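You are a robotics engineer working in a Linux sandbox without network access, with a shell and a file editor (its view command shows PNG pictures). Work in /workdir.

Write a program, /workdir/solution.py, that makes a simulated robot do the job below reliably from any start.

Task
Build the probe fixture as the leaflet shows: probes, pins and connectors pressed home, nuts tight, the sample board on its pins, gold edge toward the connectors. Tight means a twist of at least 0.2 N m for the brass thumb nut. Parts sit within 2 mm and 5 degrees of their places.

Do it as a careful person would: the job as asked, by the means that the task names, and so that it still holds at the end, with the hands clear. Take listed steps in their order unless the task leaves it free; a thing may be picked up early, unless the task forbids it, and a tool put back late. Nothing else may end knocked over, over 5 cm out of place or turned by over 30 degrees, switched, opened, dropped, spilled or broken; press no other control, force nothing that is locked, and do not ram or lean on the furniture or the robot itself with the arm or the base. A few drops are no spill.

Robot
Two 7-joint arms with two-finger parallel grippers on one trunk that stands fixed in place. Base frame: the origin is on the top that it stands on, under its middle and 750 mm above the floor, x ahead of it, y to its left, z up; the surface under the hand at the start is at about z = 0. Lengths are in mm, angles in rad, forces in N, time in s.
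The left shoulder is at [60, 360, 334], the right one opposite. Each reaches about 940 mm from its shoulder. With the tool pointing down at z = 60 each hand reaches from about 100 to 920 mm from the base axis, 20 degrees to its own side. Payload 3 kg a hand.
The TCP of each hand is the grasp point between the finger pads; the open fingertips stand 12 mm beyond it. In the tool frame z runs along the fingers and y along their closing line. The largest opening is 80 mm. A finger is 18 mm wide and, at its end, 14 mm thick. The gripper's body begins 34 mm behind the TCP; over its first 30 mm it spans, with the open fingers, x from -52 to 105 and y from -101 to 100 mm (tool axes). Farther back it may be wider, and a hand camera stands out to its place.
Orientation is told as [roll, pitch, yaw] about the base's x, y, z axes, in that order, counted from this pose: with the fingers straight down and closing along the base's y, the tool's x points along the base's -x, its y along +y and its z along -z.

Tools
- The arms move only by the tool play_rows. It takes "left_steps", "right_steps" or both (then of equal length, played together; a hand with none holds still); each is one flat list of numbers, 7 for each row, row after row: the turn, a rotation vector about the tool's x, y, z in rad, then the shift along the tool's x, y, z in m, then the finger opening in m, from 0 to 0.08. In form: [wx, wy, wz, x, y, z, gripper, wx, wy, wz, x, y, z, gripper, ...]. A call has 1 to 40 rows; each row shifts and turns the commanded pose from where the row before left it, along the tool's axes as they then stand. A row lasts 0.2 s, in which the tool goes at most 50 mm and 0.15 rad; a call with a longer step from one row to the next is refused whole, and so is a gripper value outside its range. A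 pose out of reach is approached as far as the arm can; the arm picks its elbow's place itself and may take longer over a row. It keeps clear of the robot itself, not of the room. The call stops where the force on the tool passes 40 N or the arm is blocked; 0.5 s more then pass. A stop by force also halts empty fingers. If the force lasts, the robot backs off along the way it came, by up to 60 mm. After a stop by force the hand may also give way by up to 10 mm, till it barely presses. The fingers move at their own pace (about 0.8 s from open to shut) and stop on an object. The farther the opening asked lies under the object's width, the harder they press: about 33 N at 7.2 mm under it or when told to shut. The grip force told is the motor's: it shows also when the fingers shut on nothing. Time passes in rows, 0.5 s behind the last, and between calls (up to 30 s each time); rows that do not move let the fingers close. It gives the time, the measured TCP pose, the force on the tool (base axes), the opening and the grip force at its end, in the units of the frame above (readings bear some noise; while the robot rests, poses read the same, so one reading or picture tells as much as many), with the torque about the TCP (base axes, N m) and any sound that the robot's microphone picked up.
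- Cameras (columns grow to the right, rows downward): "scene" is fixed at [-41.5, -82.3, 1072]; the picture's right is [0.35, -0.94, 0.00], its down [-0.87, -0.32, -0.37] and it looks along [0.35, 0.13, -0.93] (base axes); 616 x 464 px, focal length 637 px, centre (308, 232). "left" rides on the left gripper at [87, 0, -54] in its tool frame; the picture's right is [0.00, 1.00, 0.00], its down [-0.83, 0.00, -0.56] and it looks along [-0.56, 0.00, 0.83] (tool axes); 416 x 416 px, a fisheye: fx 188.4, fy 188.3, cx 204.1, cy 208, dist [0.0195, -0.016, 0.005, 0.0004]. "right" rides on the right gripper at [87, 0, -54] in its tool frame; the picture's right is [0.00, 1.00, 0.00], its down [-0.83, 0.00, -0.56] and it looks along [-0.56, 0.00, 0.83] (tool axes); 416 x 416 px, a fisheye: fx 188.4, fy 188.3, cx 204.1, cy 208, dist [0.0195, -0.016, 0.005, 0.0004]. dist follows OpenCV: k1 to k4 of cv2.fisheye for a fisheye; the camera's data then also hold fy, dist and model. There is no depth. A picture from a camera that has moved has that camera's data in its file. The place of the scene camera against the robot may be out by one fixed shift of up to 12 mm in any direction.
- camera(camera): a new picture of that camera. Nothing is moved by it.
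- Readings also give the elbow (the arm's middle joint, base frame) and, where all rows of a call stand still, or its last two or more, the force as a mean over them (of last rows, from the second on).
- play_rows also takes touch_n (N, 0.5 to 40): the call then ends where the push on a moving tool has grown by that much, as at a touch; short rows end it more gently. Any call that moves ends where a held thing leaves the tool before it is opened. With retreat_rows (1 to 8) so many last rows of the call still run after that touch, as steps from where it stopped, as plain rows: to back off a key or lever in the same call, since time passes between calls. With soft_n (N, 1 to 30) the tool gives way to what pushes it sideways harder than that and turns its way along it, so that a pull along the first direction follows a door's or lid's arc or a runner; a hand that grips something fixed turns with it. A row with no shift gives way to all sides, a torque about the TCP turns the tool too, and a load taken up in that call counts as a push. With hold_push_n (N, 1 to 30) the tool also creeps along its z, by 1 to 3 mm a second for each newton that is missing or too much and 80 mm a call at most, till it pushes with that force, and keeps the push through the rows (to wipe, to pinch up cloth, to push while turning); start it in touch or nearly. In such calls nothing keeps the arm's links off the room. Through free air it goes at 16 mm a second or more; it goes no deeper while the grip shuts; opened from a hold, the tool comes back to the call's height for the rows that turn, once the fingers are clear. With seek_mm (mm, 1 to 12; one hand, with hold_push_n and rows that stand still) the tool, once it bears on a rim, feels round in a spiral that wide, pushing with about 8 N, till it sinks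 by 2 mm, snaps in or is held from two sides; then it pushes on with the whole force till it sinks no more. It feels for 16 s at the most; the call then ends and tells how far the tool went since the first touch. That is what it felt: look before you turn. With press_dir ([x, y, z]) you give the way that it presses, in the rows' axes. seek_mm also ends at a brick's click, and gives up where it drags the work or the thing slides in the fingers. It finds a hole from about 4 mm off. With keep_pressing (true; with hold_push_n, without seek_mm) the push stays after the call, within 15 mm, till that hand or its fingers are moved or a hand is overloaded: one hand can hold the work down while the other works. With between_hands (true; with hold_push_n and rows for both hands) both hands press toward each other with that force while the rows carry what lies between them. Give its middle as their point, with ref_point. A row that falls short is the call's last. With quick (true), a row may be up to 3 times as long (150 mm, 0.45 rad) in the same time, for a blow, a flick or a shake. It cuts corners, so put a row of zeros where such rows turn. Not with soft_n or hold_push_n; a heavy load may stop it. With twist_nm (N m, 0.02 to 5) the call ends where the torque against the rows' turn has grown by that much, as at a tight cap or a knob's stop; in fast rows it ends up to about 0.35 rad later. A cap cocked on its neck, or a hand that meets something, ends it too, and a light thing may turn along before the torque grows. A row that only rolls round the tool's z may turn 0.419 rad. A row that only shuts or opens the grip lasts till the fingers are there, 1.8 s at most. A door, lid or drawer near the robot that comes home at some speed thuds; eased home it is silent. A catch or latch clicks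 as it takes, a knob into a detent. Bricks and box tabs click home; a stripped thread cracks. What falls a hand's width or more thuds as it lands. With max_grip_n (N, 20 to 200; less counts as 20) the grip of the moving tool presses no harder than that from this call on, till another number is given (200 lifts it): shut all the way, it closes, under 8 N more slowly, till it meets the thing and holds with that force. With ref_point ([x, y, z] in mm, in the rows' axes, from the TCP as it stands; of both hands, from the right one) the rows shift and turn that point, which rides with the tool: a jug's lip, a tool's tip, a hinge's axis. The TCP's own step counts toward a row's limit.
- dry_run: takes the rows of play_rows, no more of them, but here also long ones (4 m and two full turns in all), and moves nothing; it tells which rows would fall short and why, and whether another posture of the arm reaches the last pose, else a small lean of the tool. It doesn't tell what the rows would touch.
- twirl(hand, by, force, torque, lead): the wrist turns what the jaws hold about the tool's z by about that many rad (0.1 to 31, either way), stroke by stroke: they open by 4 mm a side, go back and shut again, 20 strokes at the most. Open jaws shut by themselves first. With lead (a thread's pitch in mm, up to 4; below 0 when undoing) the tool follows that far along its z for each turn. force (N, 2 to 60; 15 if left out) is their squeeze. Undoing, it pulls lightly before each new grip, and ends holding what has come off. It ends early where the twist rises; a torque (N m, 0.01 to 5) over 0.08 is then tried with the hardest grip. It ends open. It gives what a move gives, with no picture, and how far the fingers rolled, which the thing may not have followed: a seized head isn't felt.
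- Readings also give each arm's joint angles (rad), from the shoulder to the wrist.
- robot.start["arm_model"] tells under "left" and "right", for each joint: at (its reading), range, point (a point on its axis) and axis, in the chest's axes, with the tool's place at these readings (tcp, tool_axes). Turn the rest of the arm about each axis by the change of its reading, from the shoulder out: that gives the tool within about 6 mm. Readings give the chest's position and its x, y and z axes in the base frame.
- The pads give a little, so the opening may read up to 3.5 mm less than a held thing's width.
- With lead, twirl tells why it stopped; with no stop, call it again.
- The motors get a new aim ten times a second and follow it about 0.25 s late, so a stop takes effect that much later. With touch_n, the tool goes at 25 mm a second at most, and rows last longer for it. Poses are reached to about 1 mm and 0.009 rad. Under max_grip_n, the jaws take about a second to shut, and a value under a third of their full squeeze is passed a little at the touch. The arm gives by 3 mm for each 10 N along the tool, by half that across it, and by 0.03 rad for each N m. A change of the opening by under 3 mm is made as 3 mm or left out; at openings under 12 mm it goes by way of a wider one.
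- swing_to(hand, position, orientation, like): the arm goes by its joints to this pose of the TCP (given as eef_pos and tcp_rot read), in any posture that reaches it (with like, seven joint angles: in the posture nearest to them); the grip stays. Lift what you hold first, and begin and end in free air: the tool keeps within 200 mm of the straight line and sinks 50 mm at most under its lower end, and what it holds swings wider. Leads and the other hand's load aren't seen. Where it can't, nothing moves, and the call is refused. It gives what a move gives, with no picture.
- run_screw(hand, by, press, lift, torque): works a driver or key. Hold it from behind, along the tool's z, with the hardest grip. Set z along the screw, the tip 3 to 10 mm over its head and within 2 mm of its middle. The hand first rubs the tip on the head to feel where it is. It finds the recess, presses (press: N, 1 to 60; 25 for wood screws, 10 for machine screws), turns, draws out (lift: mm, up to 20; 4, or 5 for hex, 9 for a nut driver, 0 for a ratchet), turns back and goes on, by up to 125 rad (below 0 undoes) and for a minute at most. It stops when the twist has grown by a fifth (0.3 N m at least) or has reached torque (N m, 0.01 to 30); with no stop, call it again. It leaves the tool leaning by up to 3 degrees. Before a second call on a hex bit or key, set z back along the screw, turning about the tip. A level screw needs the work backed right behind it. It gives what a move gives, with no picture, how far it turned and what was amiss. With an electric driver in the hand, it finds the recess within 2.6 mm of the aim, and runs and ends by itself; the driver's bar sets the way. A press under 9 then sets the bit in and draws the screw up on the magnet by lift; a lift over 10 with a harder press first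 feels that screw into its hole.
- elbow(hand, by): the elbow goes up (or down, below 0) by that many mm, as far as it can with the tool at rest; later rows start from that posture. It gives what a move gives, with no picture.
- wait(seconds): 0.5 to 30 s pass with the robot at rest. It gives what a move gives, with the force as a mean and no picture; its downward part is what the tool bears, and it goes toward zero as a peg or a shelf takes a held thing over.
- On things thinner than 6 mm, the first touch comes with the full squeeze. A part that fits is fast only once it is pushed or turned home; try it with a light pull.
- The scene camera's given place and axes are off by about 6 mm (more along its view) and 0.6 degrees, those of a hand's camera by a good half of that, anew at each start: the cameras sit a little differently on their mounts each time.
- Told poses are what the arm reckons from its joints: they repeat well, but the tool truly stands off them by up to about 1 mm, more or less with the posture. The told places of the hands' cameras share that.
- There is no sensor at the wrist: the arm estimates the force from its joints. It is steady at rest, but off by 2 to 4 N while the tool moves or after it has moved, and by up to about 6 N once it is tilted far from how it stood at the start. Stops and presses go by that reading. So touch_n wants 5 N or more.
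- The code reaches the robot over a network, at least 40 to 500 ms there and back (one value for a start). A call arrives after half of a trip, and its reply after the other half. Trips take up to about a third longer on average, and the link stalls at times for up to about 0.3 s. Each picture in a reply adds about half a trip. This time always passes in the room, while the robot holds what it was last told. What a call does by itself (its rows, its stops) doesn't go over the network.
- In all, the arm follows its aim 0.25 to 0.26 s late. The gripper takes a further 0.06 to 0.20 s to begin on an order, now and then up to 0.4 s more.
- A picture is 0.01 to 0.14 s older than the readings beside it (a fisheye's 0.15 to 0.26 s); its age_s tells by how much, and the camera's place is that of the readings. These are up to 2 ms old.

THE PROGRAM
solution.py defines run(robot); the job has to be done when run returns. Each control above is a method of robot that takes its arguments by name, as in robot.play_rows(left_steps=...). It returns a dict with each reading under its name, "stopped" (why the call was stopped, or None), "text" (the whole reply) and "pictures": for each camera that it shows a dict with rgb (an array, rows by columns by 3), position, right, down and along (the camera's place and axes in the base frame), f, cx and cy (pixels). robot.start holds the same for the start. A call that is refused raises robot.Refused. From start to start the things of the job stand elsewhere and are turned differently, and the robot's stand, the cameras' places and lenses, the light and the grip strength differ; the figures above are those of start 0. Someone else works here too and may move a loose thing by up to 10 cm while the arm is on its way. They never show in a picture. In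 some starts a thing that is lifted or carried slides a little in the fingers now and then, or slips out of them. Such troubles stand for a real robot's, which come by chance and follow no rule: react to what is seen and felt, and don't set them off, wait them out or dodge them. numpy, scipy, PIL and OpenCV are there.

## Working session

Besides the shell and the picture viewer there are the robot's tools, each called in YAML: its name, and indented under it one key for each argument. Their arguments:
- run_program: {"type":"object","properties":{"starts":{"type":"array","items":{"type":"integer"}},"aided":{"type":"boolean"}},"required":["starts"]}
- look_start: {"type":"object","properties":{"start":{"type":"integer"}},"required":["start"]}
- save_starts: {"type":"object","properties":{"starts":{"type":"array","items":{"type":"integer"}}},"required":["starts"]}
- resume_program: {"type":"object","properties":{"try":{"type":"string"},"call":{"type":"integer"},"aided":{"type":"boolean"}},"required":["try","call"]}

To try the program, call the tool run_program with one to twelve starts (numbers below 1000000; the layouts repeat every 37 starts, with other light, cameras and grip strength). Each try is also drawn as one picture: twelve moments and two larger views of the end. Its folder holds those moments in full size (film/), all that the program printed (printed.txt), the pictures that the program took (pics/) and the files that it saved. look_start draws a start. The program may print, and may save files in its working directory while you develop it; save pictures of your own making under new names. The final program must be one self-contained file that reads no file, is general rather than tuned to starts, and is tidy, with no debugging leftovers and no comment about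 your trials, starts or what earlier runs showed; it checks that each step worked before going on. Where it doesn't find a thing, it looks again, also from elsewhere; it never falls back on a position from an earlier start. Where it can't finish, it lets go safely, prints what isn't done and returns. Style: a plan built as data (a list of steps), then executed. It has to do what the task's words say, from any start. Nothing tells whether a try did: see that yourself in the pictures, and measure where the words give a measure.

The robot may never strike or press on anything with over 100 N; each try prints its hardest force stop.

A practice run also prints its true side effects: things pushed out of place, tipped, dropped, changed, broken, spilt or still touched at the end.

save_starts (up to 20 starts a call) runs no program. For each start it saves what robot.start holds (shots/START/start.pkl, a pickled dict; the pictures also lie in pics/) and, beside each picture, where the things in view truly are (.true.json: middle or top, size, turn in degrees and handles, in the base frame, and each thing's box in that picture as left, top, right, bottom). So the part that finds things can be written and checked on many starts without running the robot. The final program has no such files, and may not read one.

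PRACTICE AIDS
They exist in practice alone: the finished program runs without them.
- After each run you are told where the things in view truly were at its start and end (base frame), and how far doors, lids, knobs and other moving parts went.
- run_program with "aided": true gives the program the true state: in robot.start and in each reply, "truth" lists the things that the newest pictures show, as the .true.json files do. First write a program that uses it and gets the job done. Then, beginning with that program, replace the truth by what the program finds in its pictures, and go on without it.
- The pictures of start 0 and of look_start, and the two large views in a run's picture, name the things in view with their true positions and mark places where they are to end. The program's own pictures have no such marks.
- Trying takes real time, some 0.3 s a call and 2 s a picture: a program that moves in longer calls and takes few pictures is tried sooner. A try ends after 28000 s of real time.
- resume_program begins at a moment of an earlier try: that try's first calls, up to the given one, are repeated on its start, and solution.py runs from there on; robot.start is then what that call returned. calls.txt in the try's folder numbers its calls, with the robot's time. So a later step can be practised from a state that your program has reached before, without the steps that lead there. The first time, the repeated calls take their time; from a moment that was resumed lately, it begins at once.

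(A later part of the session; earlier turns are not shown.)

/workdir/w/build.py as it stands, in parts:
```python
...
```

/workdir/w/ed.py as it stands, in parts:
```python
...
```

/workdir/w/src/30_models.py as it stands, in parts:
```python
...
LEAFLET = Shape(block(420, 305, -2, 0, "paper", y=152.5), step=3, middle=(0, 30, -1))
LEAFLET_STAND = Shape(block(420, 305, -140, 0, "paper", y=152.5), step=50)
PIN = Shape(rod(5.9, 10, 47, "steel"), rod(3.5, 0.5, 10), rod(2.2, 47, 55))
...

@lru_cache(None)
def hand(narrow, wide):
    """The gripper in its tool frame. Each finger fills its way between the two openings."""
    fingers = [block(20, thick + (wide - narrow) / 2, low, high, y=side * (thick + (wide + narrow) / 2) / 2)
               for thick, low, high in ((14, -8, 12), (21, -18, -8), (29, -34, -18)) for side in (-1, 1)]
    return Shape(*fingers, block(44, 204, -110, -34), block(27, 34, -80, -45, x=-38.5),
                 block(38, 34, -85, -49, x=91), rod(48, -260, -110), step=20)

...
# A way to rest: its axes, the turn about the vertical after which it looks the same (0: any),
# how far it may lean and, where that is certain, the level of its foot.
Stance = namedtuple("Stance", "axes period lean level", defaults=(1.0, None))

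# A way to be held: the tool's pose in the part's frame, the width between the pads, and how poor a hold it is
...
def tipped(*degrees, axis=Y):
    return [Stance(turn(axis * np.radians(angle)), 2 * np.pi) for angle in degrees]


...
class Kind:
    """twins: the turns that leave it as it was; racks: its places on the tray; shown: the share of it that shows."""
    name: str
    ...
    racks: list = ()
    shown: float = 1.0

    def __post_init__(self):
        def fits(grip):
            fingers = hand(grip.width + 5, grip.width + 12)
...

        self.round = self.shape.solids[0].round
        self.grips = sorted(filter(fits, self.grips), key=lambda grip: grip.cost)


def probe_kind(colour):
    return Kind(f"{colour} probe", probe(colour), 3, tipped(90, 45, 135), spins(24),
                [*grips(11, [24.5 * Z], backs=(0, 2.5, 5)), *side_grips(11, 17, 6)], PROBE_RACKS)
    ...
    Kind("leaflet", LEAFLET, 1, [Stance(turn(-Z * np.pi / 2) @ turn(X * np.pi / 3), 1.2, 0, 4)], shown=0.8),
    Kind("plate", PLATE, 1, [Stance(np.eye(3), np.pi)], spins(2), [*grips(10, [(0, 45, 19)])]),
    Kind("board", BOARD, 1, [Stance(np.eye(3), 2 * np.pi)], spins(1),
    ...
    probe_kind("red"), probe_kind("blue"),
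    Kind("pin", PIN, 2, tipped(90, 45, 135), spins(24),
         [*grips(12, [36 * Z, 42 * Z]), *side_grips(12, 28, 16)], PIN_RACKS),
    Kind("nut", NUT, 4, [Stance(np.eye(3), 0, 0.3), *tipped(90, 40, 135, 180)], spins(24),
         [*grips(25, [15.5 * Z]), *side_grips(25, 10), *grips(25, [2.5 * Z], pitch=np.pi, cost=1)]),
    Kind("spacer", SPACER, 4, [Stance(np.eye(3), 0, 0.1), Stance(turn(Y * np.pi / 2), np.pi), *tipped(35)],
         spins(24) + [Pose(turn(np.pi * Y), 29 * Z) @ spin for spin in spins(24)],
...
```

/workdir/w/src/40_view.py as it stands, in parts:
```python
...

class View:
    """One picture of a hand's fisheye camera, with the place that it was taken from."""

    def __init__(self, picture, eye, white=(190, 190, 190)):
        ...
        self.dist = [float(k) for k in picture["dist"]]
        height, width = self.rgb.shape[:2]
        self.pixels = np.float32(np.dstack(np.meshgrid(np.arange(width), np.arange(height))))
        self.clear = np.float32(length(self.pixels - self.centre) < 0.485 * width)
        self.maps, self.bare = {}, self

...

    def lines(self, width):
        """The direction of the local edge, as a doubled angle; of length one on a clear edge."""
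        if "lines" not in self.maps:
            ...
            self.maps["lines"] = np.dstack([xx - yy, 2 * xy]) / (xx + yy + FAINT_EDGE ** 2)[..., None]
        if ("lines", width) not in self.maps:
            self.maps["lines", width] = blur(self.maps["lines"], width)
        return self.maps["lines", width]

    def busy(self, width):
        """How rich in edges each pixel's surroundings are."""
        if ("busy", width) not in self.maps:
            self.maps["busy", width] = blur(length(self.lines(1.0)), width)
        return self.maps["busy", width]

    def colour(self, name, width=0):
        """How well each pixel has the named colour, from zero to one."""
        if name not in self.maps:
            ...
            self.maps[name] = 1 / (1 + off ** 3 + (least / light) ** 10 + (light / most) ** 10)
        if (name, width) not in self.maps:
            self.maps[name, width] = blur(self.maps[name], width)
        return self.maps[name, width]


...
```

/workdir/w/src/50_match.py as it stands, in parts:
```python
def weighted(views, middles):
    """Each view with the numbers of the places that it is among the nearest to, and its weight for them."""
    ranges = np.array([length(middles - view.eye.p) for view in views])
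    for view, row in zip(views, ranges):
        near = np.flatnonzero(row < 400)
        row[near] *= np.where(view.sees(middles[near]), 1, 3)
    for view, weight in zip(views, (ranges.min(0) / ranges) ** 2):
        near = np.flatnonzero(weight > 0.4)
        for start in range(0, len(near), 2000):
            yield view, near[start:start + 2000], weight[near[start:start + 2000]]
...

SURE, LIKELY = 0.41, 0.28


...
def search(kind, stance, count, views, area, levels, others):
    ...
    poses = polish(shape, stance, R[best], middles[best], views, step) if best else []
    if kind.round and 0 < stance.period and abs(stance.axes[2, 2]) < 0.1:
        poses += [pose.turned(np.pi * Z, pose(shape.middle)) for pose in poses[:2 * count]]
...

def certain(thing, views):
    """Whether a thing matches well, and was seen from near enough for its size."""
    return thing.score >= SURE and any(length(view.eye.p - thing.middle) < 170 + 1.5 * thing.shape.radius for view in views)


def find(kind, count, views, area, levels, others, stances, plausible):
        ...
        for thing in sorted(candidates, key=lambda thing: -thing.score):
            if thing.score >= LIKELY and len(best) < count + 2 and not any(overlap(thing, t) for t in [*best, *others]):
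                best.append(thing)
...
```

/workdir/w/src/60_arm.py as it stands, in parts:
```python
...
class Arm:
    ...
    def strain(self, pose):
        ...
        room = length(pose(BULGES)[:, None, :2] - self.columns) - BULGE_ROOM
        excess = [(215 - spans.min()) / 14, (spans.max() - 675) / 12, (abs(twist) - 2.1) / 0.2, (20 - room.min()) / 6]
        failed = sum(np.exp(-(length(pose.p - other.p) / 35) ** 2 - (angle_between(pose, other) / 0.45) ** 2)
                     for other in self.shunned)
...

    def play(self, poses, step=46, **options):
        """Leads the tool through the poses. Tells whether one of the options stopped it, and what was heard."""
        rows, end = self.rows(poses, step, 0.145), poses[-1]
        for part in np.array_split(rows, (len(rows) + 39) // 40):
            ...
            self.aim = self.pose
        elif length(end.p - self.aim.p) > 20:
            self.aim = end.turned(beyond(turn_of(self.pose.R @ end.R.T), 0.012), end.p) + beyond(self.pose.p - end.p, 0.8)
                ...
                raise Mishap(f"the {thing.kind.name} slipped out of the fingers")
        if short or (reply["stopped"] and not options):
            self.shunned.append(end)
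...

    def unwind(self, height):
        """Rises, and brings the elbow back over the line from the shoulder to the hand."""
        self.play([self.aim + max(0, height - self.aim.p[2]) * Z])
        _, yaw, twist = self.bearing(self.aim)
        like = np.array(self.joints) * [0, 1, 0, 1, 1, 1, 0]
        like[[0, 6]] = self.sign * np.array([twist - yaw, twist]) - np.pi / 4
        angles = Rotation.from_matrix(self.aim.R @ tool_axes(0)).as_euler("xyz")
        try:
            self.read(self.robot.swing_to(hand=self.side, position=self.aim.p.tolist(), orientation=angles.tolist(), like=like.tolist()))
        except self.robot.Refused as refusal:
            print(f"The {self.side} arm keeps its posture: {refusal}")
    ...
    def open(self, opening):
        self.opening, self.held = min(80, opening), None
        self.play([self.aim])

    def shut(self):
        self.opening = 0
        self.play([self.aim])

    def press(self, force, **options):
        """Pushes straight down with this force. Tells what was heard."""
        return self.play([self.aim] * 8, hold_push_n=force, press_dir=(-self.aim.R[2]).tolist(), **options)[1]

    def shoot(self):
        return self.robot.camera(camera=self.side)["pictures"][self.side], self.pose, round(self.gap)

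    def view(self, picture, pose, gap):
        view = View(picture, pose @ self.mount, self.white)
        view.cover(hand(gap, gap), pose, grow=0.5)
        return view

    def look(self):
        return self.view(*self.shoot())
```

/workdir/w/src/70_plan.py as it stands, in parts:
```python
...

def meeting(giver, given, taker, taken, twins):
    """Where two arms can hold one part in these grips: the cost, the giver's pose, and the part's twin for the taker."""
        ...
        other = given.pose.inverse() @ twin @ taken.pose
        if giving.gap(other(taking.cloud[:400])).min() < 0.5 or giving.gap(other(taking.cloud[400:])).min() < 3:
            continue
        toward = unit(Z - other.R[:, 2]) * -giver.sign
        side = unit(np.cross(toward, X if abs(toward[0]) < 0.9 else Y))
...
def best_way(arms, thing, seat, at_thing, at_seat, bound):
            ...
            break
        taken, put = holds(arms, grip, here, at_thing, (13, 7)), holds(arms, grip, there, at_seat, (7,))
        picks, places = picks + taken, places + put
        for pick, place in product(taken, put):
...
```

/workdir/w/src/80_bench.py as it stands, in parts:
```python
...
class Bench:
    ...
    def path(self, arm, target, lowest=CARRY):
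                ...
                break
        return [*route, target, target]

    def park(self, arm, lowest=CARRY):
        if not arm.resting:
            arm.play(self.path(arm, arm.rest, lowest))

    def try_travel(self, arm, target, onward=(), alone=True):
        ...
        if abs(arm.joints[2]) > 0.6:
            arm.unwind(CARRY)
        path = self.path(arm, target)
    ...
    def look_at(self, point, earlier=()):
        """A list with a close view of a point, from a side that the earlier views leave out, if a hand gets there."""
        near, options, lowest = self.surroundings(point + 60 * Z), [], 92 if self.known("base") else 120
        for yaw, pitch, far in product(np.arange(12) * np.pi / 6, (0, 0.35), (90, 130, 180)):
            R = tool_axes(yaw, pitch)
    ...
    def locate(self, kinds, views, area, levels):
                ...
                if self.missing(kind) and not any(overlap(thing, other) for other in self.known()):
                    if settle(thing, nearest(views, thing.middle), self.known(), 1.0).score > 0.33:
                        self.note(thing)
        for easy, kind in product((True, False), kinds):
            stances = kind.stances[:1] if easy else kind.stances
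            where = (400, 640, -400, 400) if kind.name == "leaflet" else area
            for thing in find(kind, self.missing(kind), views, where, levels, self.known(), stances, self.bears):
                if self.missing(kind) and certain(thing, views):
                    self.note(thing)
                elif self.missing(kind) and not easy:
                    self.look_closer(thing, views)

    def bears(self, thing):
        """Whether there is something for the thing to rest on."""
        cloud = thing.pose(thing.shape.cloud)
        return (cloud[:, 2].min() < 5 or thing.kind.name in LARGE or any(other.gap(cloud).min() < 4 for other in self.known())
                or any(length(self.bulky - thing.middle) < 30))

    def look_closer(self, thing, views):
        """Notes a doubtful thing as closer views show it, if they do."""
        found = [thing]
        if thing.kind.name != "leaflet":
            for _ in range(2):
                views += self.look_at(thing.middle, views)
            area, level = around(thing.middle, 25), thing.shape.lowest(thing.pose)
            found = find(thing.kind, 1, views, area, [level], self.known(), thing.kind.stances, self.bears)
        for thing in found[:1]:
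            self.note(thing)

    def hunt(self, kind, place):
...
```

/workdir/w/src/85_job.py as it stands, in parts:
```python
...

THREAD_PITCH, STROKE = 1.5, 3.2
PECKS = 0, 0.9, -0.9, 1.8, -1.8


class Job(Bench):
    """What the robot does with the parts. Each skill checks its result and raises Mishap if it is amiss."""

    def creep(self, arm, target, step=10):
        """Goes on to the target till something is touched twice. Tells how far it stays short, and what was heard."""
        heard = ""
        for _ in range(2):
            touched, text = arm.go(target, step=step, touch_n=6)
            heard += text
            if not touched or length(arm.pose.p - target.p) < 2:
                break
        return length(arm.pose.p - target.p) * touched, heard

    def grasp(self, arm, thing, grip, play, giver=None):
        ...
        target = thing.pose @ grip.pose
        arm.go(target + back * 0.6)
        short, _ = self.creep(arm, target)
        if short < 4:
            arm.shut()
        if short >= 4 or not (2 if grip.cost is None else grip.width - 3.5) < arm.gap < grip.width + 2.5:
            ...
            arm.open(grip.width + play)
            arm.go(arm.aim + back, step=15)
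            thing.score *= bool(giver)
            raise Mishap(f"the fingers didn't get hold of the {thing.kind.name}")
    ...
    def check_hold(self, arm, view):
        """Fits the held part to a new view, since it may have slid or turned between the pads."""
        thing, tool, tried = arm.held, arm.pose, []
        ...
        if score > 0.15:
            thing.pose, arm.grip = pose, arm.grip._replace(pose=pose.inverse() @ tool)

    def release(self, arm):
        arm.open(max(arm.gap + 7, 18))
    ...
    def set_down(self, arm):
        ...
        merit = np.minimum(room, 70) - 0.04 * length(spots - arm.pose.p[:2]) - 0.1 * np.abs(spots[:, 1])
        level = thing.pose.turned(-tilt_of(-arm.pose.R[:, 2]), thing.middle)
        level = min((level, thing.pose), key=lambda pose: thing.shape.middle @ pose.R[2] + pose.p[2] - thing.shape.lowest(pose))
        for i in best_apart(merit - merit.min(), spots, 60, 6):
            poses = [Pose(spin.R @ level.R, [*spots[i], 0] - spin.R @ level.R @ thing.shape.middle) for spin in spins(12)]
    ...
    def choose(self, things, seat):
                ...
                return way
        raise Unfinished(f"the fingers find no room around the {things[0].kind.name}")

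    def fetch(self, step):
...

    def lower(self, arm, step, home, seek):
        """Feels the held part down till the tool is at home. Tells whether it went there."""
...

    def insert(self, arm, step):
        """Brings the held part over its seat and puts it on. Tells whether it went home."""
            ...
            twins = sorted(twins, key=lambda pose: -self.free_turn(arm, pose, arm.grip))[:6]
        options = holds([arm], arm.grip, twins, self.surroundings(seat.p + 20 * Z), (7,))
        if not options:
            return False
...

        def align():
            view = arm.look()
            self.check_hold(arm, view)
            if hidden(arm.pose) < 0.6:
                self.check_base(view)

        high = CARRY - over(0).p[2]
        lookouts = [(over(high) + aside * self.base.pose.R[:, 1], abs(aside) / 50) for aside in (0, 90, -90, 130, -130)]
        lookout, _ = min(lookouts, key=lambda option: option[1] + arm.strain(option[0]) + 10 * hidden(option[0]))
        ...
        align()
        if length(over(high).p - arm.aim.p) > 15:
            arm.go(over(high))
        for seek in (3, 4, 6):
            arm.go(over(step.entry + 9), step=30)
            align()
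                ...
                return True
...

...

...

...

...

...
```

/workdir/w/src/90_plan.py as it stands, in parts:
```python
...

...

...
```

```bash
cd /workdir/w; cp -r src src_024; cat > e.py <<'EOF'
from ed import sub
# ---------------- models
sub('30_models.py','''LEAFLET_STAND = Shape(block(420, 305, -140, 0, "paper", y=152.5), step=50)''','''LEAFLET_STAND = Shape(block(450, 320, -140, 0, "paper", y=155), step=50)''')
sub('30_models.py','''# how far it may lean and, where that is certain, the level of its foot.
Stance = namedtuple("Stance", "axes period lean level", defaults=(1.0, None))
''','''# how far it may lean, the level of its foot where that is certain, and the least score to be believed.
Stance = namedtuple("Stance", "axes period lean level least", defaults=(1.0, None, 0.28))
''')
sub('30_models.py','''    return [Stance(turn(axis * np.radians(angle)), 2 * np.pi) for angle in degrees]
''','''    return [Stance(turn(axis * np.radians(angle)), 2 * np.pi, least=0.37) for angle in degrees]


def upright(lean):
    return Stance(np.eye(3), 0, lean)
''')
sub('30_models.py','''    """twins: the turns that leave it as it was; racks: its places on the tray; shown: the share of it that shows."""''',
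'''    """twins: the turns that leave it as it was; racks: its places on the tray; shown: the share of it that shows;
    lean: how far the tool may lean against it while it is put on."""''')
sub('30_models.py','''    shown: float = 1.0

''','''    shown: float = 1.0
    lean: float = 1.0

''')
sub('30_models.py','''probe(colour), 3, tipped(90, 45, 135), spins(24),''','''probe(colour), 3, [*tipped(90), upright(0.2), *tipped(45, 135)], spins(24),''')
sub('30_models.py','''PIN, 2, tipped(90, 45, 135), spins(24),''','''PIN, 2, [*tipped(90), upright(0.2)._replace(least=0.33), *tipped(45, 135)], spins(24),''')
sub('30_models.py','''spins(2), [*grips(10, [(0, 45, 19)])]),''','''spins(2), [*grips(10, [(0, 45, 17.8)], backs=(0, 1.7))]),''')
sub('30_models.py','''[Stance(np.eye(3), 0, 0.3), *tipped(90, 40, 135, 180)], spins(24),
         [*grips(25, [15.5 * Z]), *side_grips(25, 10), *grips(25, [2.5 * Z], pitch=np.pi, cost=1)]),''','''[upright(0.3), *tipped(90, 40, 135, 180)], spins(24),
         [*grips(25, [15.5 * Z]), *side_grips(25, 10), *grips(25, [2.5 * Z], pitch=np.pi, cost=1)], lean=0.1),''')
sub('30_models.py','''[Stance(np.eye(3), 0, 0.1), Stance(turn(Y * np.pi / 2), np.pi), *tipped(35)],''','''[upright(0.1), Stance(turn(Y * np.pi / 2), np.pi, least=0.33), *tipped(35)],''')
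sub('30_models.py','''        self.grips = sorted(filter(fits, self.grips), key=lambda grip: grip.cost)
''','''        self.grips = sorted(filter(fits, self.grips), key=lambda grip: grip.cost)

    def goes_on_in(self, grip):
        return len(self.twins) > 24 or -grip.pose.R[2, 2] > np.cos(self.lean)
''')
sub('30_models.py','''        return len(self.twins) > 24 or -grip.pose.R[2, 2] > np.cos(self.lean)
''','''        return abs(grip.pose.R[2, 2]) > np.cos(self.lean)
''')
# ---------------- view
sub('40_view.py','''class View:
''','''@lru_cache(None)
def pixel_grid(height, width):
    return np.float32(np.dstack(np.meshgrid(np.arange(width), np.arange(height))))


class View:
''')
sub('40_view.py','''        height, width = self.rgb.shape[:2]
        self.pixels = np.float32(np.dstack(np.meshgrid(np.arange(width), np.arange(height))))
        self.clear = np.float32(length(self.pixels - self.centre) < 0.485 * width)
''','''        self.pixels = pixel_grid(*self.rgb.shape[:2])
        self.clear = np.float32(length(self.pixels - self.centre) < 0.485 * self.rgb.shape[1])
''')
sub('40_view.py','''    def lines(self, width):
''','''    @lru_cache(20)
    def lines(self, width):
''')
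sub('40_view.py','''        if ("lines", width) not in self.maps:
            self.maps["lines", width] = blur(self.maps["lines"], width)
        return self.maps["lines", width]

    def busy(self, width):
        """How rich in edges each pixel's surroundings are."""
        if ("busy", width) not in self.maps:
            self.maps["busy", width] = blur(length(self.lines(1.0)), width)
        return self.maps["busy", width]

    def colour(self, name, width=0):
''','''        return blur(self.maps["lines"], width)

    @lru_cache(1)
    def busy(self, width):
        """How rich in edges each pixel's surroundings are."""
        return blur(length(self.lines(1.0)), width)

    @lru_cache(20)
    def colour(self, name, width=0):
''')
sub('40_view.py','''        if (name, width) not in self.maps:
            self.maps[name, width] = blur(self.maps[name], width)
        return self.maps[name, width]
''','''        return blur(self.maps[name], width)
''')
# ---------------- match
sub('50_match.py','''    ranges = np.array([length(middles - view.eye.p) for view in views])
    for view, row in zip(views, ranges):
        near = np.flatnonzero(row < 400)
        row[near] *= np.where(view.sees(middles[near]), 1, 3)
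    for view, weight in zip(views, (ranges.min(0) / ranges) ** 2):
        near = np.flatnonzero(weight > 0.4)
''','''    ranges = np.zeros((len(views), len(middles)), np.float32)
    for view, row in zip(views, ranges):
        row += length(middles - view.eye.p)
        near = np.flatnonzero(row < 400)
        row[near] *= np.where(view.sees(middles[near]), 1, 3)
    least = ranges.min(0)
    for view, row in zip(views, ranges):
        weight = (least / row) ** 2
        near = np.flatnonzero(weight > 0.4)
''')
sub('50_match.py','''SURE, LIKELY = 0.41, 0.28
''','''SURE = 0.41
''')
sub('50_match.py','''    if kind.round and 0 < stance.period and abs(stance.axes[2, 2]) < 0.1:''','''    if abs(stance.axes[2, 2]) < 0.1:''')
sub('50_match.py','''def certain(thing, views):
    """Whether a thing matches well, and was seen from near enough for its size."""
    return thing.score >= SURE and any(length(view.eye.p - thing.middle) < 170 + 1.5 * thing.shape.radius for view in views)
''','''def certain(thing, views):
    """Whether a thing matches well, and was seen twice from near enough for its size."""
    near = [view for view in views if length(view.eye.p - thing.middle) < 170 + 1.5 * thing.shape.radius]
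    return thing.score >= SURE and sum(view.sees(thing.middle) for view in near) >= 2
''')
sub('50_match.py','''            if thing.score >= LIKELY and len(best)''','''            if thing.score >= thing.stance.least and len(best)''')
# ---------------- arm
sub('60_arm.py','''        excess = [(215 - spans.min()) / 14, (spans.max() - 675) / 12, (abs(twist) - 2.1) / 0.2, (20 - room.min()) / 6]
''','''        excess = [(215 - spans.min()) / 14, (spans.max() - 675) / 12, (abs(twist) - 2.1) / 0.2, (20 - room.min()) / 6,
                  (-self.sign * pose.p[1] - 300) / 25]
''')
sub('60_arm.py','''    def play(self, poses, step=46, **options):
        """Leads the tool through the poses. Tells whether one of the options stopped it, and what was heard."""
''','''    def play(self, poses, step=46, strict=True, **options):
        """Leads the tool through the poses. Tells whether one of the options stopped it, and what was heard.

        If strict, it is a Mishap to fall short or to be stopped otherwise.
        """
''')
sub('60_arm.py','''        elif length(end.p - self.aim.p) > 20:''','''        elif length(end.p - self.aim.p) > 25:''')
sub('60_arm.py','''        if short or (reply["stopped"] and not options):''','''        if strict and (short or (reply["stopped"] and not options)):''')
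sub('60_arm.py','''    def unwind(self, height):
        """Rises, and brings the elbow back over the line from the shoulder to the hand."""
        self.play([self.aim + max(0, height - self.aim.p[2]) * Z])
        _, yaw, twist = self.bearing(self.aim)
        like = np.array(self.joints) * [0, 1, 0, 1, 1, 1, 0]
        like[[0, 6]] = self.sign * np.array([twist - yaw, twist]) - np.pi / 4
        angles = Rotation.from_matrix(self.aim.R @ tool_axes(0)).as_euler("xyz")
        try:
            self.read(self.robot.swing_to(hand=self.side, position=self.aim.p.tolist(), orientation=angles.tolist(), like=like.tolist()))
        except''','''    def unwind(self):
        """Rises, and brings the elbow back over the line from the shoulder to the hand. If hemmed in, it swings free."""
        self.play([self.aim + max(0, CARRY - self.aim.p[2]) * Z], strict=False)
        target = self.aim if self.aim.p[2] > CARRY - 5 else Pose(self.aim.R, (340, 100 * self.sign, 300))
        _, yaw, twist = self.bearing(target)
        like = np.array(self.joints) * [0, 1, 0, 1, 1, 1, 0]
        like[[0, 6]] = self.sign * np.array([twist - yaw, twist]) - np.pi / 4
        angles = Rotation.from_matrix(target.R @ tool_axes(0)).as_euler("xyz")
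        try:
            self.read(self.robot.swing_to(hand=self.side, position=target.p.tolist(), orientation=angles.tolist(), like=like.tolist()))
            self.aim = target
        except''')
sub('60_arm.py','''        self.opening, self.held = min(80, opening), None
        self.play([self.aim])

    def shut(self):
        self.opening = 0
        self.play([self.aim])

    def press(self, force, **options):
        """Pushes straight down with this force. Tells what was heard."""
        return self.play([self.aim] * 8, hold_push_n=force, press_dir=(-self.aim.R[2]).tolist(), **options)[1]
''','''        self.opening, self.held = min(80, opening), None
        self.play([self.aim], strict=False)

    def shut(self):
        self.opening = 0
        self.play([self.aim], strict=False)

    def shove(self, force, depth):
        """Pushes down by this depth with about this force. Tells what was heard.

        Under the load the arm gives way upward and, the more it is stretched, outward; the rows make up for both.
        """
        outward = (self.aim.p - self.shoulder) * [1, 1, 0]
        give = 0.3 * force * (Z + unit(outward) * np.interp(length(outward), (240, 380), (0, 0.3)))
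        poses = [self.aim + (-share * give - down * Z) for share, down in ((0.6, 0), (0.7, depth), (1.1, depth), (1.1, depth))]
        return self.play(poses, step=1.2, touch_n=force + 4)[1]

    def seek(self, force, width):
        """Feels round for a hole, pushing down. Tells what was heard."""
        return self.play([self.aim] * 8, hold_push_n=force, press_dir=(-self.aim.R[2]).tolist(), seek_mm=width)[1]
''')
# ---------------- plan
sub('70_plan.py','''def meeting(giver''','''def clash(one, other, pose):
    """Whether two hands come too near, the other one at this pose in the frame of the one."""
    return any((a.gap(b_pose(b.cloud)) < np.where(b.cloud[:, 2] > -34.5, 0.5, 3)).any()
               for a, b, b_pose in ((one, other, pose), (other, one, pose.inverse())))


def meeting(giver''')
sub('70_plan.py','''        if giving.gap(other(taking.cloud[:400])).min() < 0.5 or giving.gap(other(taking.cloud[400:])).min() < 3:
            continue
''','''        if any(clash(giving, taking, other + apart) for apart in (0, -25 * other.R[:, 2], -55 * other.R[:, 2], 25 * Z, 60 * Z)):
            continue
''')
sub('70_plan.py','''        taken, put = holds(arms, grip, here, at_thing, (13, 7)), holds(arms, grip, there, at_seat, (7,))
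''','''        taken, put = holds(arms, grip, here, at_thing, (13, 7)), holds(arms, grip, there * kind.goes_on_in(grip), at_seat, (7,))
''')
# ---------------- bench
sub('80_bench.py','''        return [*route, target, target]

    def park(self, arm, lowest=CARRY):
        if not arm.resting:
            arm.play(self.path(arm, arm.rest, lowest))
''','''        return [*route, *[target + rise * Z for rise in (60, 40, 20) if target.p[2] + rise < height], target, target]

    def park(self, arm, lowest=CARRY):
        if not arm.resting:
            if not arm.reaches(self.path(arm, arm.rest, lowest)):
                arm.unwind()
            arm.play(self.path(arm, arm.rest, lowest))
''')
sub('80_bench.py','''            arm.unwind(CARRY)''','''            arm.unwind()''')
sub('80_bench.py','''        near, options, lowest = self.surroundings(point + 60 * Z), [], 92 if self.known("base") else 120
''','''        near, options = self.surroundings(point + 60 * Z), []
        lowest = 92 if all(self.known(name) for name in ("base", "plate", "board")) else 145
''')
sub('80_bench.py','''self.known(), 1.0).score > 0.33:
                        self.note(thing)
        for easy, kind in product((True, False), kinds):
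            stances = kind.stances[:1] if easy else kind.stances
            where = (400, 640, -400, 400) if kind.name == "leaflet" else area
            for thing in find(kind, self.missing(kind), views, where, levels, self.known(), stances, self.bears):
                if self.missing(kind) and certain(thing, views):
                    self.note(thing)
                elif self.missing(kind) and not easy:
                    self.look_closer(thing, views)

    def bears(self, thing):
        """Whether there is something for the thing to rest on."""
        cloud = thing.pose(thing.shape.cloud)
        return (cloud[:, 2].min() < 5 or thing.kind.name in LARGE or any(other.gap(cloud).min() < 4 for other in self.known())
                or any(length(self.bulky - thing.middle) < 30))

    def look_closer(self, thing, views):
        """Notes a doubtful thing as closer views show it, if they do."""
        found = [thing]
        if thing.kind.name != "leaflet":
            for _ in range(2):
                views += self.look_at(thing.middle, views)
            area, level = around(thing.middle, 25), thing.shape.lowest(thing.pose)
            found = find(thing.kind, 1, views, area, [level], self.known(), thing.kind.stances, self.bears)
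        for thing in found[:1]:
            self.note(thing)
''','''self.known(), 1.0).score > 0.22:
                        self.note(thing)
        examined = []
        for stances in (slice(1), slice(None)):
            doubtful = []
            for kind in kinds:
                where = (400, 640, -400, 400) if kind.name == "leaflet" else area
                for thing in find(kind, self.missing(kind), views, where, levels, self.known(), kind.stances[stances], self.plausible):
                    if self.missing(kind) and (certain(thing, views) or kind.name == "leaflet"):
                        self.note(thing)
                    elif not any(other.kind is kind and overlap(thing, other) for other in examined):
                        doubtful.append(thing)
            for thing in sorted(doubtful, key=lambda thing: -thing.score):
                if self.missing(thing.kind) and not any(overlap(thing, other) for other in self.known()):
                    examined.append(thing)
                    self.look_closer(thing, views)

    def plausible(self, thing):
        """Whether the thing is clear of the robot's trunk, and has something to rest on."""
        cloud = thing.pose(thing.shape.cloud)
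        if min(length(arm.columns - thing.middle[:2]).min() for arm in self.arms) < 120:
            return False
        return (cloud[:, 2].min() < 5 or thing.kind.name in LARGE or any(other.gap(cloud).min() < 4 for other in self.known())
                or any(length(self.bulky - thing.middle) < 30))

    def look_closer(self, thing, views):
        """Notes a doubtful thing as two closer views show it, if they do."""
        count = len(views)
        for _ in range(2):
            views += self.look_at(thing.middle, views)
        area, level = around(thing.middle, 25), thing.shape.lowest(thing.pose)
        for thing in find(thing.kind, len(views) > count, views, area, [level], self.known(), thing.kind.stances, self.plausible)[:1]:
            self.note(thing)
''')
EOF
python3 e.py; grep -h "touch_n" ../runs/024_start{3,6,7,24}/log.txt | wc -l; cat > t54.py <<'EOF'
import sys,re,glob,numpy as np
for d in sorted(glob.glob(f'/workdir/runs/{sys.argv[1]}')):
    out=[]
    for blk in open(d+'/log.txt').read().split('== STEP ')[1:]:
        k=int(blk.split()[0])
        if not int(sys.argv[2])<=k<=int(sys.argv[3]): continue
        lv=37 if k>8 else 36
        tcp=None; s=''
        for l in blk.split('\n'):
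            m=re.search(r'tcp in part \((.*?)\)',l)
            if m: tcp=eval(m[1])[2]
            if 'check_seat' in l or 'refit' in l or 'MISHAP' in l: tcp=None
            m=re.match(r"  #\d+ \d+s(?: cpu\d+)? (\w) \d+r (\{.*?\})? ?\((.*?)\) \((.*?)\) F \((.*?)\)",l)
            if m and tcp is not None and m[2] and eval(m[3])[2]<150: s+=f"{'S' if 'seek' in m[2] else 'P' if 'push' in m[2] or ': 6' not in m[2] else ''}{eval(m[3])[2]-tcp-lv:.1f}{'*' if 'snap' in l else ''},"
        out.append(f'{k}:{s[:60]}')
    print(d.split('_')[-1],' '.join(out))
EOF
python3 t54.py '024*' 7 10
```

```text
183
start10 
start12 7:5.9,P-3.1*, 8:5.1,P-6.5*, 9:9.6,P0.3*, 10:7.4,P0.5*,
start2 7:6.9,P-1.2*,
start20 7:5.2,P-1.1*,
start24 7:6.3,P0.5*, 8:6.3,P0.3*, 9:7.1,P0.4*, 10:8.2,P8.0,S0.2*,
start26 
start3 7:6.0,P0.2*, 8:5.9,P0.0*, 9:7.1,P0.0*, 10:7.7,P0.3*,
start5 
start6 7:10.2,7.2,P0.7*, 8:5.4,P-0.2*, 9:8.5,P0.5*, 10:8.1,P0.3*,
start7 7:6.8,P0.4*, 8:6.4,P-0.1*, 9:6.6,P-0.1*, 10:7.3,P0.7*,
start8 7:5.7,P-0.6*,
start9 7:5.5,P-5.6*, 8:5.6,P-3.4*, 9:6.7,P0.3,S0.1*, 10:7.3,P-0.2*,
```

```bash
cd /workdir/w; cat > e.py <<'EOF'
from ed import sub
J='85_job.py'
sub(J,'''THREAD_PITCH, STROKE = 1.5, 3.2
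PECKS = 0, 0.9, -0.9, 1.8, -1.8

''','''THREAD_PITCH, STROKE = 1.5, 3.2


def likeliest(misses):
    """Where a narrow hole most likely lies, across and along the fingers' closing line, after these misses."""
    grid = np.dstack(np.meshgrid(*[np.linspace(-3, 3, 61)] * 2))
    chance = np.exp(-1.3 * length(grid / (0.9, 0.55)))
    for miss in misses:
        chance *= 1 - 0.92 * np.exp(-(length(grid - miss) / 0.7) ** 4)
    return grid.reshape(-1, 2)[blur(chance, 4).argmax()]

''')
sub(J,'''        arm.go(target + back * 0.6)
        short, _ = self.creep(arm, target)
        if short < 4:
''','''        short = self.creep(arm, target + back * 0.6) or self.creep(arm, target)
        if length(arm.pose.p - target.p) < 4:
''')
sub(J,'''        short = self.creep(arm, target + back * 0.6) or self.creep(arm, target)
        if length(arm.pose.p - target.p) < 4:
            arm.shut()
        if short >= 4 or not (2''','''        reached = self.creep(arm, target + back * 0.6) and self.creep(arm, target)
        if reached:
            arm.shut()
        if not reached or not (2''')
sub(J,'''        """Goes on to the target till something is touched twice. Tells how far it stays short, and what was heard."""
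        heard = ""
        for _ in range(2):
            touched, text = arm.go(target, step=step, touch_n=6)
            heard += text
            if not touched or length(arm.pose.p - target.p) < 2:
                break
        return length(arm.pose.p - target.p) * touched, heard
''','''        """Goes on to the target till something is touched twice. Tells whether it got about there."""
        for _ in range(2):
            if not arm.go(target, step=step, touch_n=6)[0] or length(arm.pose.p - target.p) < 2:
                return True
        return length(arm.pose.p - target.p) < 4
''')
sub(J,'''            arm.go(arm.aim + back, step=15)
''','''            arm.go(arm.aim + back * min(1, length(arm.pose.p - (tool + back).p) / 55), step=15)
''')
sub(J,'''        """Fits the held part to a new view, since it may have slid or turned between the pads."""''',
'''        """Fits the held part to a new view, since it may have slid or turned between the pads. Tells whether it could."""''')
sub(J,'''            thing.pose, arm.grip = pose, arm.grip._replace(pose=pose.inverse() @ tool)
''','''            thing.pose, arm.grip = pose, arm.grip._replace(pose=pose.inverse() @ tool)
        return score > 0.15
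''')
sub(J,'''        level = thing.pose.turned(-tilt_of(-arm.pose.R[:, 2]), thing.middle)
        level = min((level, thing.pose), key=lambda pose: thing.shape.middle @ pose.R[2] + pose.p[2] - thing.shape.lowest(pose))
''','''        levels = [Pose(), Pose(thing.pose.R), Pose(turn(-tilt_of(-arm.pose.R[:, 2])) @ thing.pose.R)]
        level = min(levels, key=lambda pose: pose(thing.shape.middle)[2] - thing.shape.lowest(pose) + tilt_cost(pose @ grip.pose) / 2)
''')
sub(J,'''        raise Unfinished(f"the fingers find no room around the {things[0].kind.name}")
''','''        for arm in self.arms:
            arm.shunned.clear()
        things[0].score = 0
        raise Mishap(f"the fingers find no room around the {things[0].kind.name}")
''')
a=open('src/'+J).read(); i=a.index('    def lower(self'); j=a.index('    def insert(self')
a=a[:i]+'''    def touch_down(self, arm, step, home):
        """Lifts the held part clear and lowers it toward home till it touches. Tells how high it stays."""
        top = home + (step.entry + 3) * Z
        arm.play([arm.aim + max(0, top.p[2] - arm.aim.p[2]) * Z, top, top], step=8)
        arm.go(home + (step.rest - 1.5) * Z, step=step.pace, touch_n=6)
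        return arm.pose.p[2] - home.p[2]

    def peck(self, arm, step, home):
        """Touches down around home till the part sinks in deeper than on the rim. Tells whether it did."""
        across = unit(np.cross(home.R[:, 1], Z))
        axes, misses, heights = np.array([across, np.cross(Z, across)]), [], [step.entry + 0.7]
        for last in np.arange(10) == 9:
            shift = misses[np.argmin(heights[1:])] if last else likeliest(misses)
            heights.append(self.touch_down(arm, step, home + shift @ axes))
            if heights[-1] < np.median(heights[:-1]) - (0.7 if last else 1.2):
                return True
            misses.append(axes @ (arm.pose.p - home.p))
        return False

    def press_in(self, arm, step, home, width):
        """Finds the hole and presses the part into it. Tells whether it was heard to snap home."""
        if not self.peck(arm, step, home):
            return False
        entered = arm.pose
        snapped = "snap" in arm.shove(step.push, entered.p[2] - home.p[2]) or "snap" in arm.seek(step.push, width)
        arm.go(entered + (arm.pose.p - entered.p)[2] * Z, strict=False)
        return snapped

    def slip_on(self, arm, step, home, width):
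        """Lowers the part over its studs or pins, feeling for them if it stops high. Tells whether it went down."""
        slack = min(5, step.entry / 3)
        if self.touch_down(arm, step, home) > slack / 2:
            arm.seek(step.push, width)
        return arm.pose.p[2] - home.p[2] < slack and length((arm.pose.p - home.p)[:2]) < width + 2

    def catch_thread(self, arm, step, home, _):
        """Sets the nut on its stud and gives it a first turn. Tells whether it then withstands a light pull."""
        if not self.peck(arm, step, home):
            return False
        self.stroke(arm, self.free_turn(arm, arm.held.pose, arm.grip), strict=False)
        return arm.go(arm.aim + 5 * Z, step=1, touch_n=6)[0]

'''+a[j:]
i=a.index('    def check_seat(self'); j=a.index('    def free_turn(self')
a=a[:i]+'''    def as_seen(self, thing, views):
        """A part that should be on its seat, as the views show it there or a little higher."""
        self.check_base(views[-1], thing)
        others = self.known(but=thing)
        seen = [replace(thing, pose=fit(thing.shape, thing.pose + rise * Z, views, [0.01, 0.01, 0.02, 0.5, 0.5, 2], others))
                for rise in (0, 3.5, 7)]
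        return max((replace(one, score=match(one, views, others)) for one in seen), key=lambda one: one.score)

    def check_level(self, arm, thing):
        """Checks in a picture, and in doubt in two more, that the part lies right down on its seat."""
        views = [arm.look()]
        for doubts in range(3):
            views += self.look_at(thing.middle, views) if doubts else []
            seen = self.as_seen(thing, views)
            if seen.score > 0.2 and length(seen.middle - thing.middle) < 2:
                return
        thing.pose, thing.score, thing.seat = seen.pose, seen.score * (seen.score > SURE), None
        raise Mishap(f"the {thing.kind.name} doesn't sit on its seat")

    def leave(self, arm):
        """Lets go of a seated part and checks that it stays. A small one is felt for if it is hard to see."""
        thing, tool, width = arm.held, arm.aim, arm.gap
        self.release(arm)
        if thing.kind.name in LARGE:
            self.check_level(arm, thing)
        elif self.as_seen(thing, [arm.look()]).score < 0.2:
            self.creep(arm, tool)
            arm.shut()
            if abs(arm.gap - width) > 2.5:
                thing.score, thing.seat = 0, None
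            self.release(arm)
            if not thing.seat:
                raise Mishap(f"the {thing.kind.name} didn't stay on its seat")

    def mount(self, step):
        """Puts a part of the step's kind on its seat, unless one is there. Tells which it is."""
        for thing in self.known(step.part):
            place = self.base.pose.inverse() @ thing.pose
            if step.rest and not thing.seat and not any(arm.held for arm in self.arms) and place.R[2, 2] > 0.98:
                if length((place.p - step.seat.p)[:2]) < 3:
                    thing.seat = step.seat + max(0, place.p[2] - step.seat.p[2]) * Z
            if thing.seat and length((thing.seat.p - step.seat.p)[:2]) < 1:
                return thing
        arm = next((arm for arm in self.arms if arm.held), None) or self.fetch(step)
        thing = arm.held
        if not self.insert(arm, step):
            self.set_down(arm)
            raise Mishap(f"the {step.part} didn't go home")
        self.leave(arm)
        return thing

'''+a[j:]
i=a.index('        arm.opening = 35\n        self.travel(arm, start()'); j=a.index('    def clear_away')
a=a[:i]+'''        arm.opening = 35
        self.travel(arm, start() + 30 * Z, [start()])
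        self.check_base(arm.look())
        arm.grip, stops, turned, down, tight = grip, 0, 0, False, False
        reached = self.creep(arm, start())
        while reached and turned < 55 and take_hold():
            if stops == (3 if down else 5):
                self.stroke(arm, 0.6, 0, pace=0.1, strict=False)
                tight = True
                break
            if stops or turned > 42:
                stopped = self.stroke(arm, 0.6, 0, pace=0.1, twist_nm=0.23)
            else:
                stopped = self.stroke(arm, angle, THREAD_PITCH * (not down), twist_nm=0.3)
            done = max(0.3, arm.bearing(start())[1] - arm.bearing(arm.pose)[1])
            stops, turned = (stops + 1) * stopped, turned + done
            nut.seat = Pose(p=np.maximum(step.seat.p, nut.seat.p - done * THREAD_PITCH / (2 * np.pi) * Z))
            down = nut.seat.p[2] == step.seat.p[2]
            self.move_base(self.base.pose)
        self.release(arm)
        if tight:
            nut.seat = step.seat
            self.move_base(self.base.pose)
        if not (tight and down):
            self.check_level(arm, nut)
        if not tight:
            raise Mishap("the nut doesn't get tight")

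    def do(self, step):
        """Does a step. After a Mishap it finds what is lost and tries again, every third time from the arms' rest."""
        for attempt in range(1, 13):
            try:
                for arm in self.arms * (attempt % 3 == 0):
                    self.park(arm)
                self.find_lost()
                return step.skill(self, step) if step.part else step.skill(self)
            except Mishap as mishap:
                print(f"{step.name}: {mishap}.")
        raise Unfinished("it failed again and again")

'''+a[j:]
open('src/'+J,'w').write(a)
sub(J,'''            if stops == (3 if down else 5):''','''            if stops >= (3 if down else 5):''')
sub(J,'''        options = holds([arm], arm.grip, twins, self.surroundings(seat.p + 20 * Z), (7,))
        if not options:''','''        options = holds([arm], arm.grip, twins, self.surroundings(seat.p + 20 * Z), (7,))
        if not options or not thing.kind.goes_on_in(arm.grip):''')
sub(J,'''        def align():
            view = arm.look()
            self.check_hold(arm, view)
            if hidden(arm.pose) < 0.6:
                self.check_base(view)
''','''        def align():
            """Finds the part and the base anew. Tells whether the part still hangs as it should."""
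            view = arm.look()
            sound = self.check_hold(arm, view) or thing.kind.name not in LARGE
            if sound and hidden(arm.pose) < 0.6:
                self.check_base(view)
            return sound
''')
sub(J,'''        align()
        if length(over(high).p - arm.aim.p) > 15:
            arm.go(over(high))
        for seek in (3, 4, 6):
            arm.go(over(step.entry + 9), step=30)
            align()
            if self.lower(arm, step, over(0), seek):
                thing.seat = seat + step.rest * Z
                return True
            arm.go(arm.aim + (over(step.entry + 5).p - arm.aim.p)[2] * Z, step=8)
        return False
''','''        if not align():
            return False
        if length(over(high).p - arm.aim.p) > 15:
            arm.go(over(high))
        for width in (3, 4, 6):
            arm.go(over(step.entry + 9), step=20)
            if align() and step.seating(self, arm, step, over(0), width):
                thing.seat = seat + step.rest * Z
                return True
            arm.go(arm.aim + max(0, (over(step.entry + 5).p - arm.aim.p)[2]) * Z, step=8)
        return False
''')
P='90_plan.py'
a=open('src/'+P).read(); i=a.index('# seat: where'); j=a.index('def run(')
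a=a[:i]+'''# seat: where the part's foot ends, in the base's frame; seating: how it is brought there from above;
# entry: how far above the seat it first meets the fixture; push: the force to seat it (N);
# rest: how high it stays till it is turned; pace: the length of a row while it feels its way down.
Step = namedtuple("Step", "name skill part seat seating entry push rest pace", defaults=(None, None, None, 0, 0, 0, 2))


def mount(part, x, y, level, seating, skill=Job.mount, **how):
    return Step(f"the {part} at ({x}, {y})", skill, part, Pose(p=(x, y, level)), seating, **how)


PLAN = [
    Step("finding the parts", Job.survey),
    *[mount(f"{colour} probe", x, y, 36, Job.press_in, entry=10, push=17) for colour, places in SOCKETS.items() for x, y in places],
    *[mount("pin", x, y, 36, Job.press_in, entry=10, push=25) for x, y in BUSHINGS],
    mount("grey connector", -45, -66, 37, Job.press_in, entry=10.5, push=26),
    mount("green connector", 45, -66, 37, Job.press_in, entry=10.5, push=26),
    *[mount("spacer", x, y, 35, Job.slip_on, entry=44, push=8, pace=4) for x, y in STUDS],
    mount("plate", 0, 20, 64, Job.slip_on, entry=30, push=10, pace=4),
    *[mount("nut", x, y, 69, Job.catch_thread, Job.screw_on, entry=10, rest=8, pace=1) for x, y in STUDS],
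    mount("board", 0, 20, 83, Job.slip_on, entry=11, push=6),
]


'''+a[j:]
open('src/'+P,'w').write(a)
EOF
python3 e.py && python3 build.py && cat > t55.py <<'EOF'
from dv import *
rng=np.random.default_rng(0); N=[]
for k in range(300):
    hole=rng.standard_t(4,2)*(0.6,0.35); misses=[]
    for n in range(9):
        p=likeliest(misses)+rng.normal(size=2)*0.35
        if length(p-hole)<0.65: break
        misses.append(p+rng.normal(size=2)*0.1)
    else: n=9
    N.append(n)
print(np.bincount(N)/3)
m=[]
for n in range(9): m.append(likeliest(m))
print(np.round(m,1).tolist())
for k in KINDS.values(): print(k.name,len(k.grips),[ (round(g.cost,1),np.round(g.pose.p,1).tolist()) for g in k.grips] if k.name=='plate' else '')
EOF
OMP_NUM_THREADS=1 python3 t55.py
```

```text
[40.33333333 16.33333333 11.66666667  7.33333333  3.33333333  3.33333333
  3.66666667  1.33333333  1.         11.66666667]
[[0.0, 0.0], [0.8, 0.0], [-0.9, 0.0], [-0.1, -0.8], [-0.1, 0.8], [1.6, 0.0], [-1.7, 0.0], [0.9, -0.8], [0.9, 0.9]]
base 0 
leaflet 0 
plate 4 [(np.float64(0.0), [0.0, 45.0, 17.8]), (np.float64(0.0), [0.0, 45.0, 17.8]), (np.float64(0.4), [0.0, 45.0, 19.5]), (np.float64(0.4), [0.0, 45.0, 19.5])]
board 48 
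tray 0 
red probe 126 
blue probe 126 
pin 140 
nut 98 
spacer 182 
green connector 406 
grey connector 392 
```

```bash
cd /workdir/w; cat t37.py; ls ../shots | tr '\n' ' '; ls ../shots/5 ../shots/5/pics; head -c 1500 ../shots/5/pics/000_scene.true.json; ls world_*
```

```text
from dv import *
ims=[]
for run,k in [a.split(':') for a in sys.argv[1:]]:
    s=load(run,int(k)); base=[t for t in s.things if t.kind.name=='base'][0]; others=[t for t in s.things if t is not base and t.score>0]
    ims.append(overlay(s.view,[(base.shape,base.pose)],None,scale=2,others=others,label=f'{run} {k} {match(base,[s.view],others):.2f}'))
montage(ims,2)
0 1 10 11 12 13 14 15 16 17 18 19 2 20 21 22 23 24 25 26 27 28 29 3 30 31 32 33 34 35 36 37 38 39 4 5 6 7 8 9 ../shots/5:
pics
start.pkl

../shots/5/pics:
000_left.json
000_left.png
000_left.true.json
000_right.json
000_right.png
000_right.true.json
000_scene.json
000_scene.png
000_scene.true.json
{"time_s": 0.0, "things": [{"name": "fixture base", "centre": [250.0, 174.0, 40.0], "size": [230.0, 170.0, 79.0], "yaw": 162.0, "tilt": 0, "foot_top_z": [0.0, 79.0], "box": [160, 184, 319, 341]}, {"name": "white spacer", "centre": [399.0, 2.0, 22.0], "size": [17.0, 17.0, 29.0], "yaw": 130.0, "tilt": 0, "foot_top_z": [7.0, 36.0], "box": [357, 219, 368, 233]}, {"name": "white spacer", "centre": [380.0, -62.0, 22.0], "size": [17.0, 17.0, 29.0], "yaw": -95.0, "tilt": 0, "foot_top_z": [7.0, 36.0], "box": [386, 243, 398, 257]}, {"name": "white spacer", "centre": [375.0, -112.0, 22.0], "size": [17.0, 17.0, 29.0], "yaw": -95.0, "tilt": 0, "foot_top_z": [7.0, 36.0], "box": [410, 256, 423, 270]}, {"name": "white spacer", "centre": [424.0, -179.0, 22.0], "size": [17.0, 17.0, 29.0], "yaw": 7.0, "tilt": 0, "foot_top_z": [7.0, 36.0], "box": [455, 247, 469, 261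]}, {"name": "guide plate", "centre": [272.0, 487.0, 27.0], "size": [204.0, 104.0, 19.0], "yaw": 7.0, "tilt": 0, "foot_top_z": [17.0, 36.0], "box": [45, 125, 142, 239]}, {"name": "green sample board", "centre": [287.0, 377.0, 28.0], "size": [136.0, 56.0, 18.0], "yaw": 7.0, "tilt": 0, "foot_top_z": [19.0, 37.0], "box": [122, 161, 178, 235]}, {"name": "red probe", "centre": [238.0, -100.0, 32.0], "size": [11.0, 11.0, 46.0], "yaw": -95.0, "tilt": 0, "foot_top_z": [9.0, 55.0], "box": [377, 327, 384, 334]}, {"name": "blue probe", "centre": [246.0, -1.0, 32.0], "size": [11.0, 11.0, 46.0], "yaw": -95.0, "tilt": 0, "foot_top_z": [9.0, 55.0], world_013_start1.pkl
world_013_start12.pkl
world_013_start17.pkl
world_013_start2.pkl
world_013_start20.pkl
world_013_start24.pkl
world_013_start26.pkl
world_013_start28.pkl
world_013_start3.pkl
world_013_start6.pkl
world_013_start8.pkl
world_013_start9.pkl
```

```bash
cd /workdir/w; cat > t56.py <<'EOF'
"""planner on truth worlds"""
from t24 import *
import json
def tworld(n):
    T={}
    for f in glob.glob(f'/workdir/shots/{n}/pics/*.true.json'):
        for t in json.load(open(f))['things']: T[(t['name'],tuple(t['centre']))]=t
    job=Job(fake()); job.bulky=np.zeros((0,3)); other=[]
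    for t in T.values():
        nm=NAMES.get(t['name'],t['name'])
        if nm not in KINDS: other.append((nm,t['centre'],t['size'])); continue
        k=KINDS[nm]; R=turn(np.radians(t['yaw'])*Z)@turn(np.radians(t['tilt'])*(Y if k.round else X)); c=(k.shape.cloud.min(0)+k.shape.cloud.max(0))/2
        po=Pose(R,np.array(t['centre'])-R@c)
        if t['tilt']<3: po.p[2]=t['foot_top_z'][0]
        job.things.append(Thing(k.shape,po,k,None,0.6))
    return job,other
if __name__=='__main__':
  for n in map(int,sys.argv[1:]):
    job,other=tworld(n); out=[]; t00=time.process_time()
    if not job.known('base'): print(n,'no base'); continue
    for step in PLAN[1:]:
        loose=[t for t in job.known(step.part) if not t.seat]
        if not loose: out.append('?'); continue
        t0=time.process_time(); seat=job.base.pose@step.seat
        try: way=job.choose(loose,seat)
        except Mishap: print('  ',step.part,'NONE',descr(loose[0].shape,loose[0].pose)); out.append('NONE'); continue
        dt=time.process_time()-t0
        out.append(f"{way.pick.arm.side[0]}{way.cost:.0f}{'H' if way.tool else '' if way.place else 'R'}")
        if way.cost>12 or (step.part=='plate' and way.cost>5): print('  ',step.part,f'{way.cost:.1f} {dt:.1f}s',descr(way.thing.shape,way.thing.pose),'|',hd(way.pick),'|',hd(way.place) if way.place else 'RELAY')
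        way.thing.seat=step.seat; job.move_base(job.base.pose)
    print(n,' '.join(out),f'{time.process_time()-t00:.0f}s',flush=True)
EOF
export OMP_NUM_THREADS=1; (timeout 560 python3 t56.py $(seq 0 2 36) > o1.txt 2>&1 &  timeout 560 python3 t56.py $(seq 1 2 35) > o2.txt 2>&1; wait); cat o1.txt o2.txt | cut -c1-170
```

```text
Traceback (most recent call last):
  File "/workdir/w/t56.py", line 25, in <module>
    try: way=job.choose(loose,seat)
             ~~~~~~~~~~^^^^^^^^^^^^
  File "/workdir/w/sol.py", line 1421, in choose
    other = best_way(self.arms, thing, seat, self.surroundings(thing.middle, thing), at_seat, way.cost)
  File "/workdir/w/sol.py", line 1073, in best_way
    taken, put = holds(arms, grip, here, at_thing, (13, 7)), holds(arms, grip, there * kind.goes_on_in(grip), at_seat, (7,))
                                                                               ~~~~~~^~~~~~~~~~~~~~~~~~~~~~~
TypeError: can't multiply sequence by non-int of type 'numpy.bool'
Traceback (most recent call last):
  File "/workdir/w/t56.py", line 25, in <module>
    try: way=job.choose(loose,seat)
             ~~~~~~~~~~^^^^^^^^^^^^
  File "/workdir/w/sol.py", line 1421, in choose
    other = best_way(self.arms, thing, seat, self.surroundings(thing.middle, thing), at_seat, way.cost)
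  File "/workdir/w/sol.py", line 1073, in best_way
    taken, put = holds(arms, grip, here, at_thing, (13, 7)), holds(arms, grip, there * kind.goes_on_in(grip), at_seat, (7,))
                                                                               ~~~~~~^~~~~~~~~~~~~~~~~~~~~~~
TypeError: can't multiply sequence by non-int of type 'numpy.bool'
```

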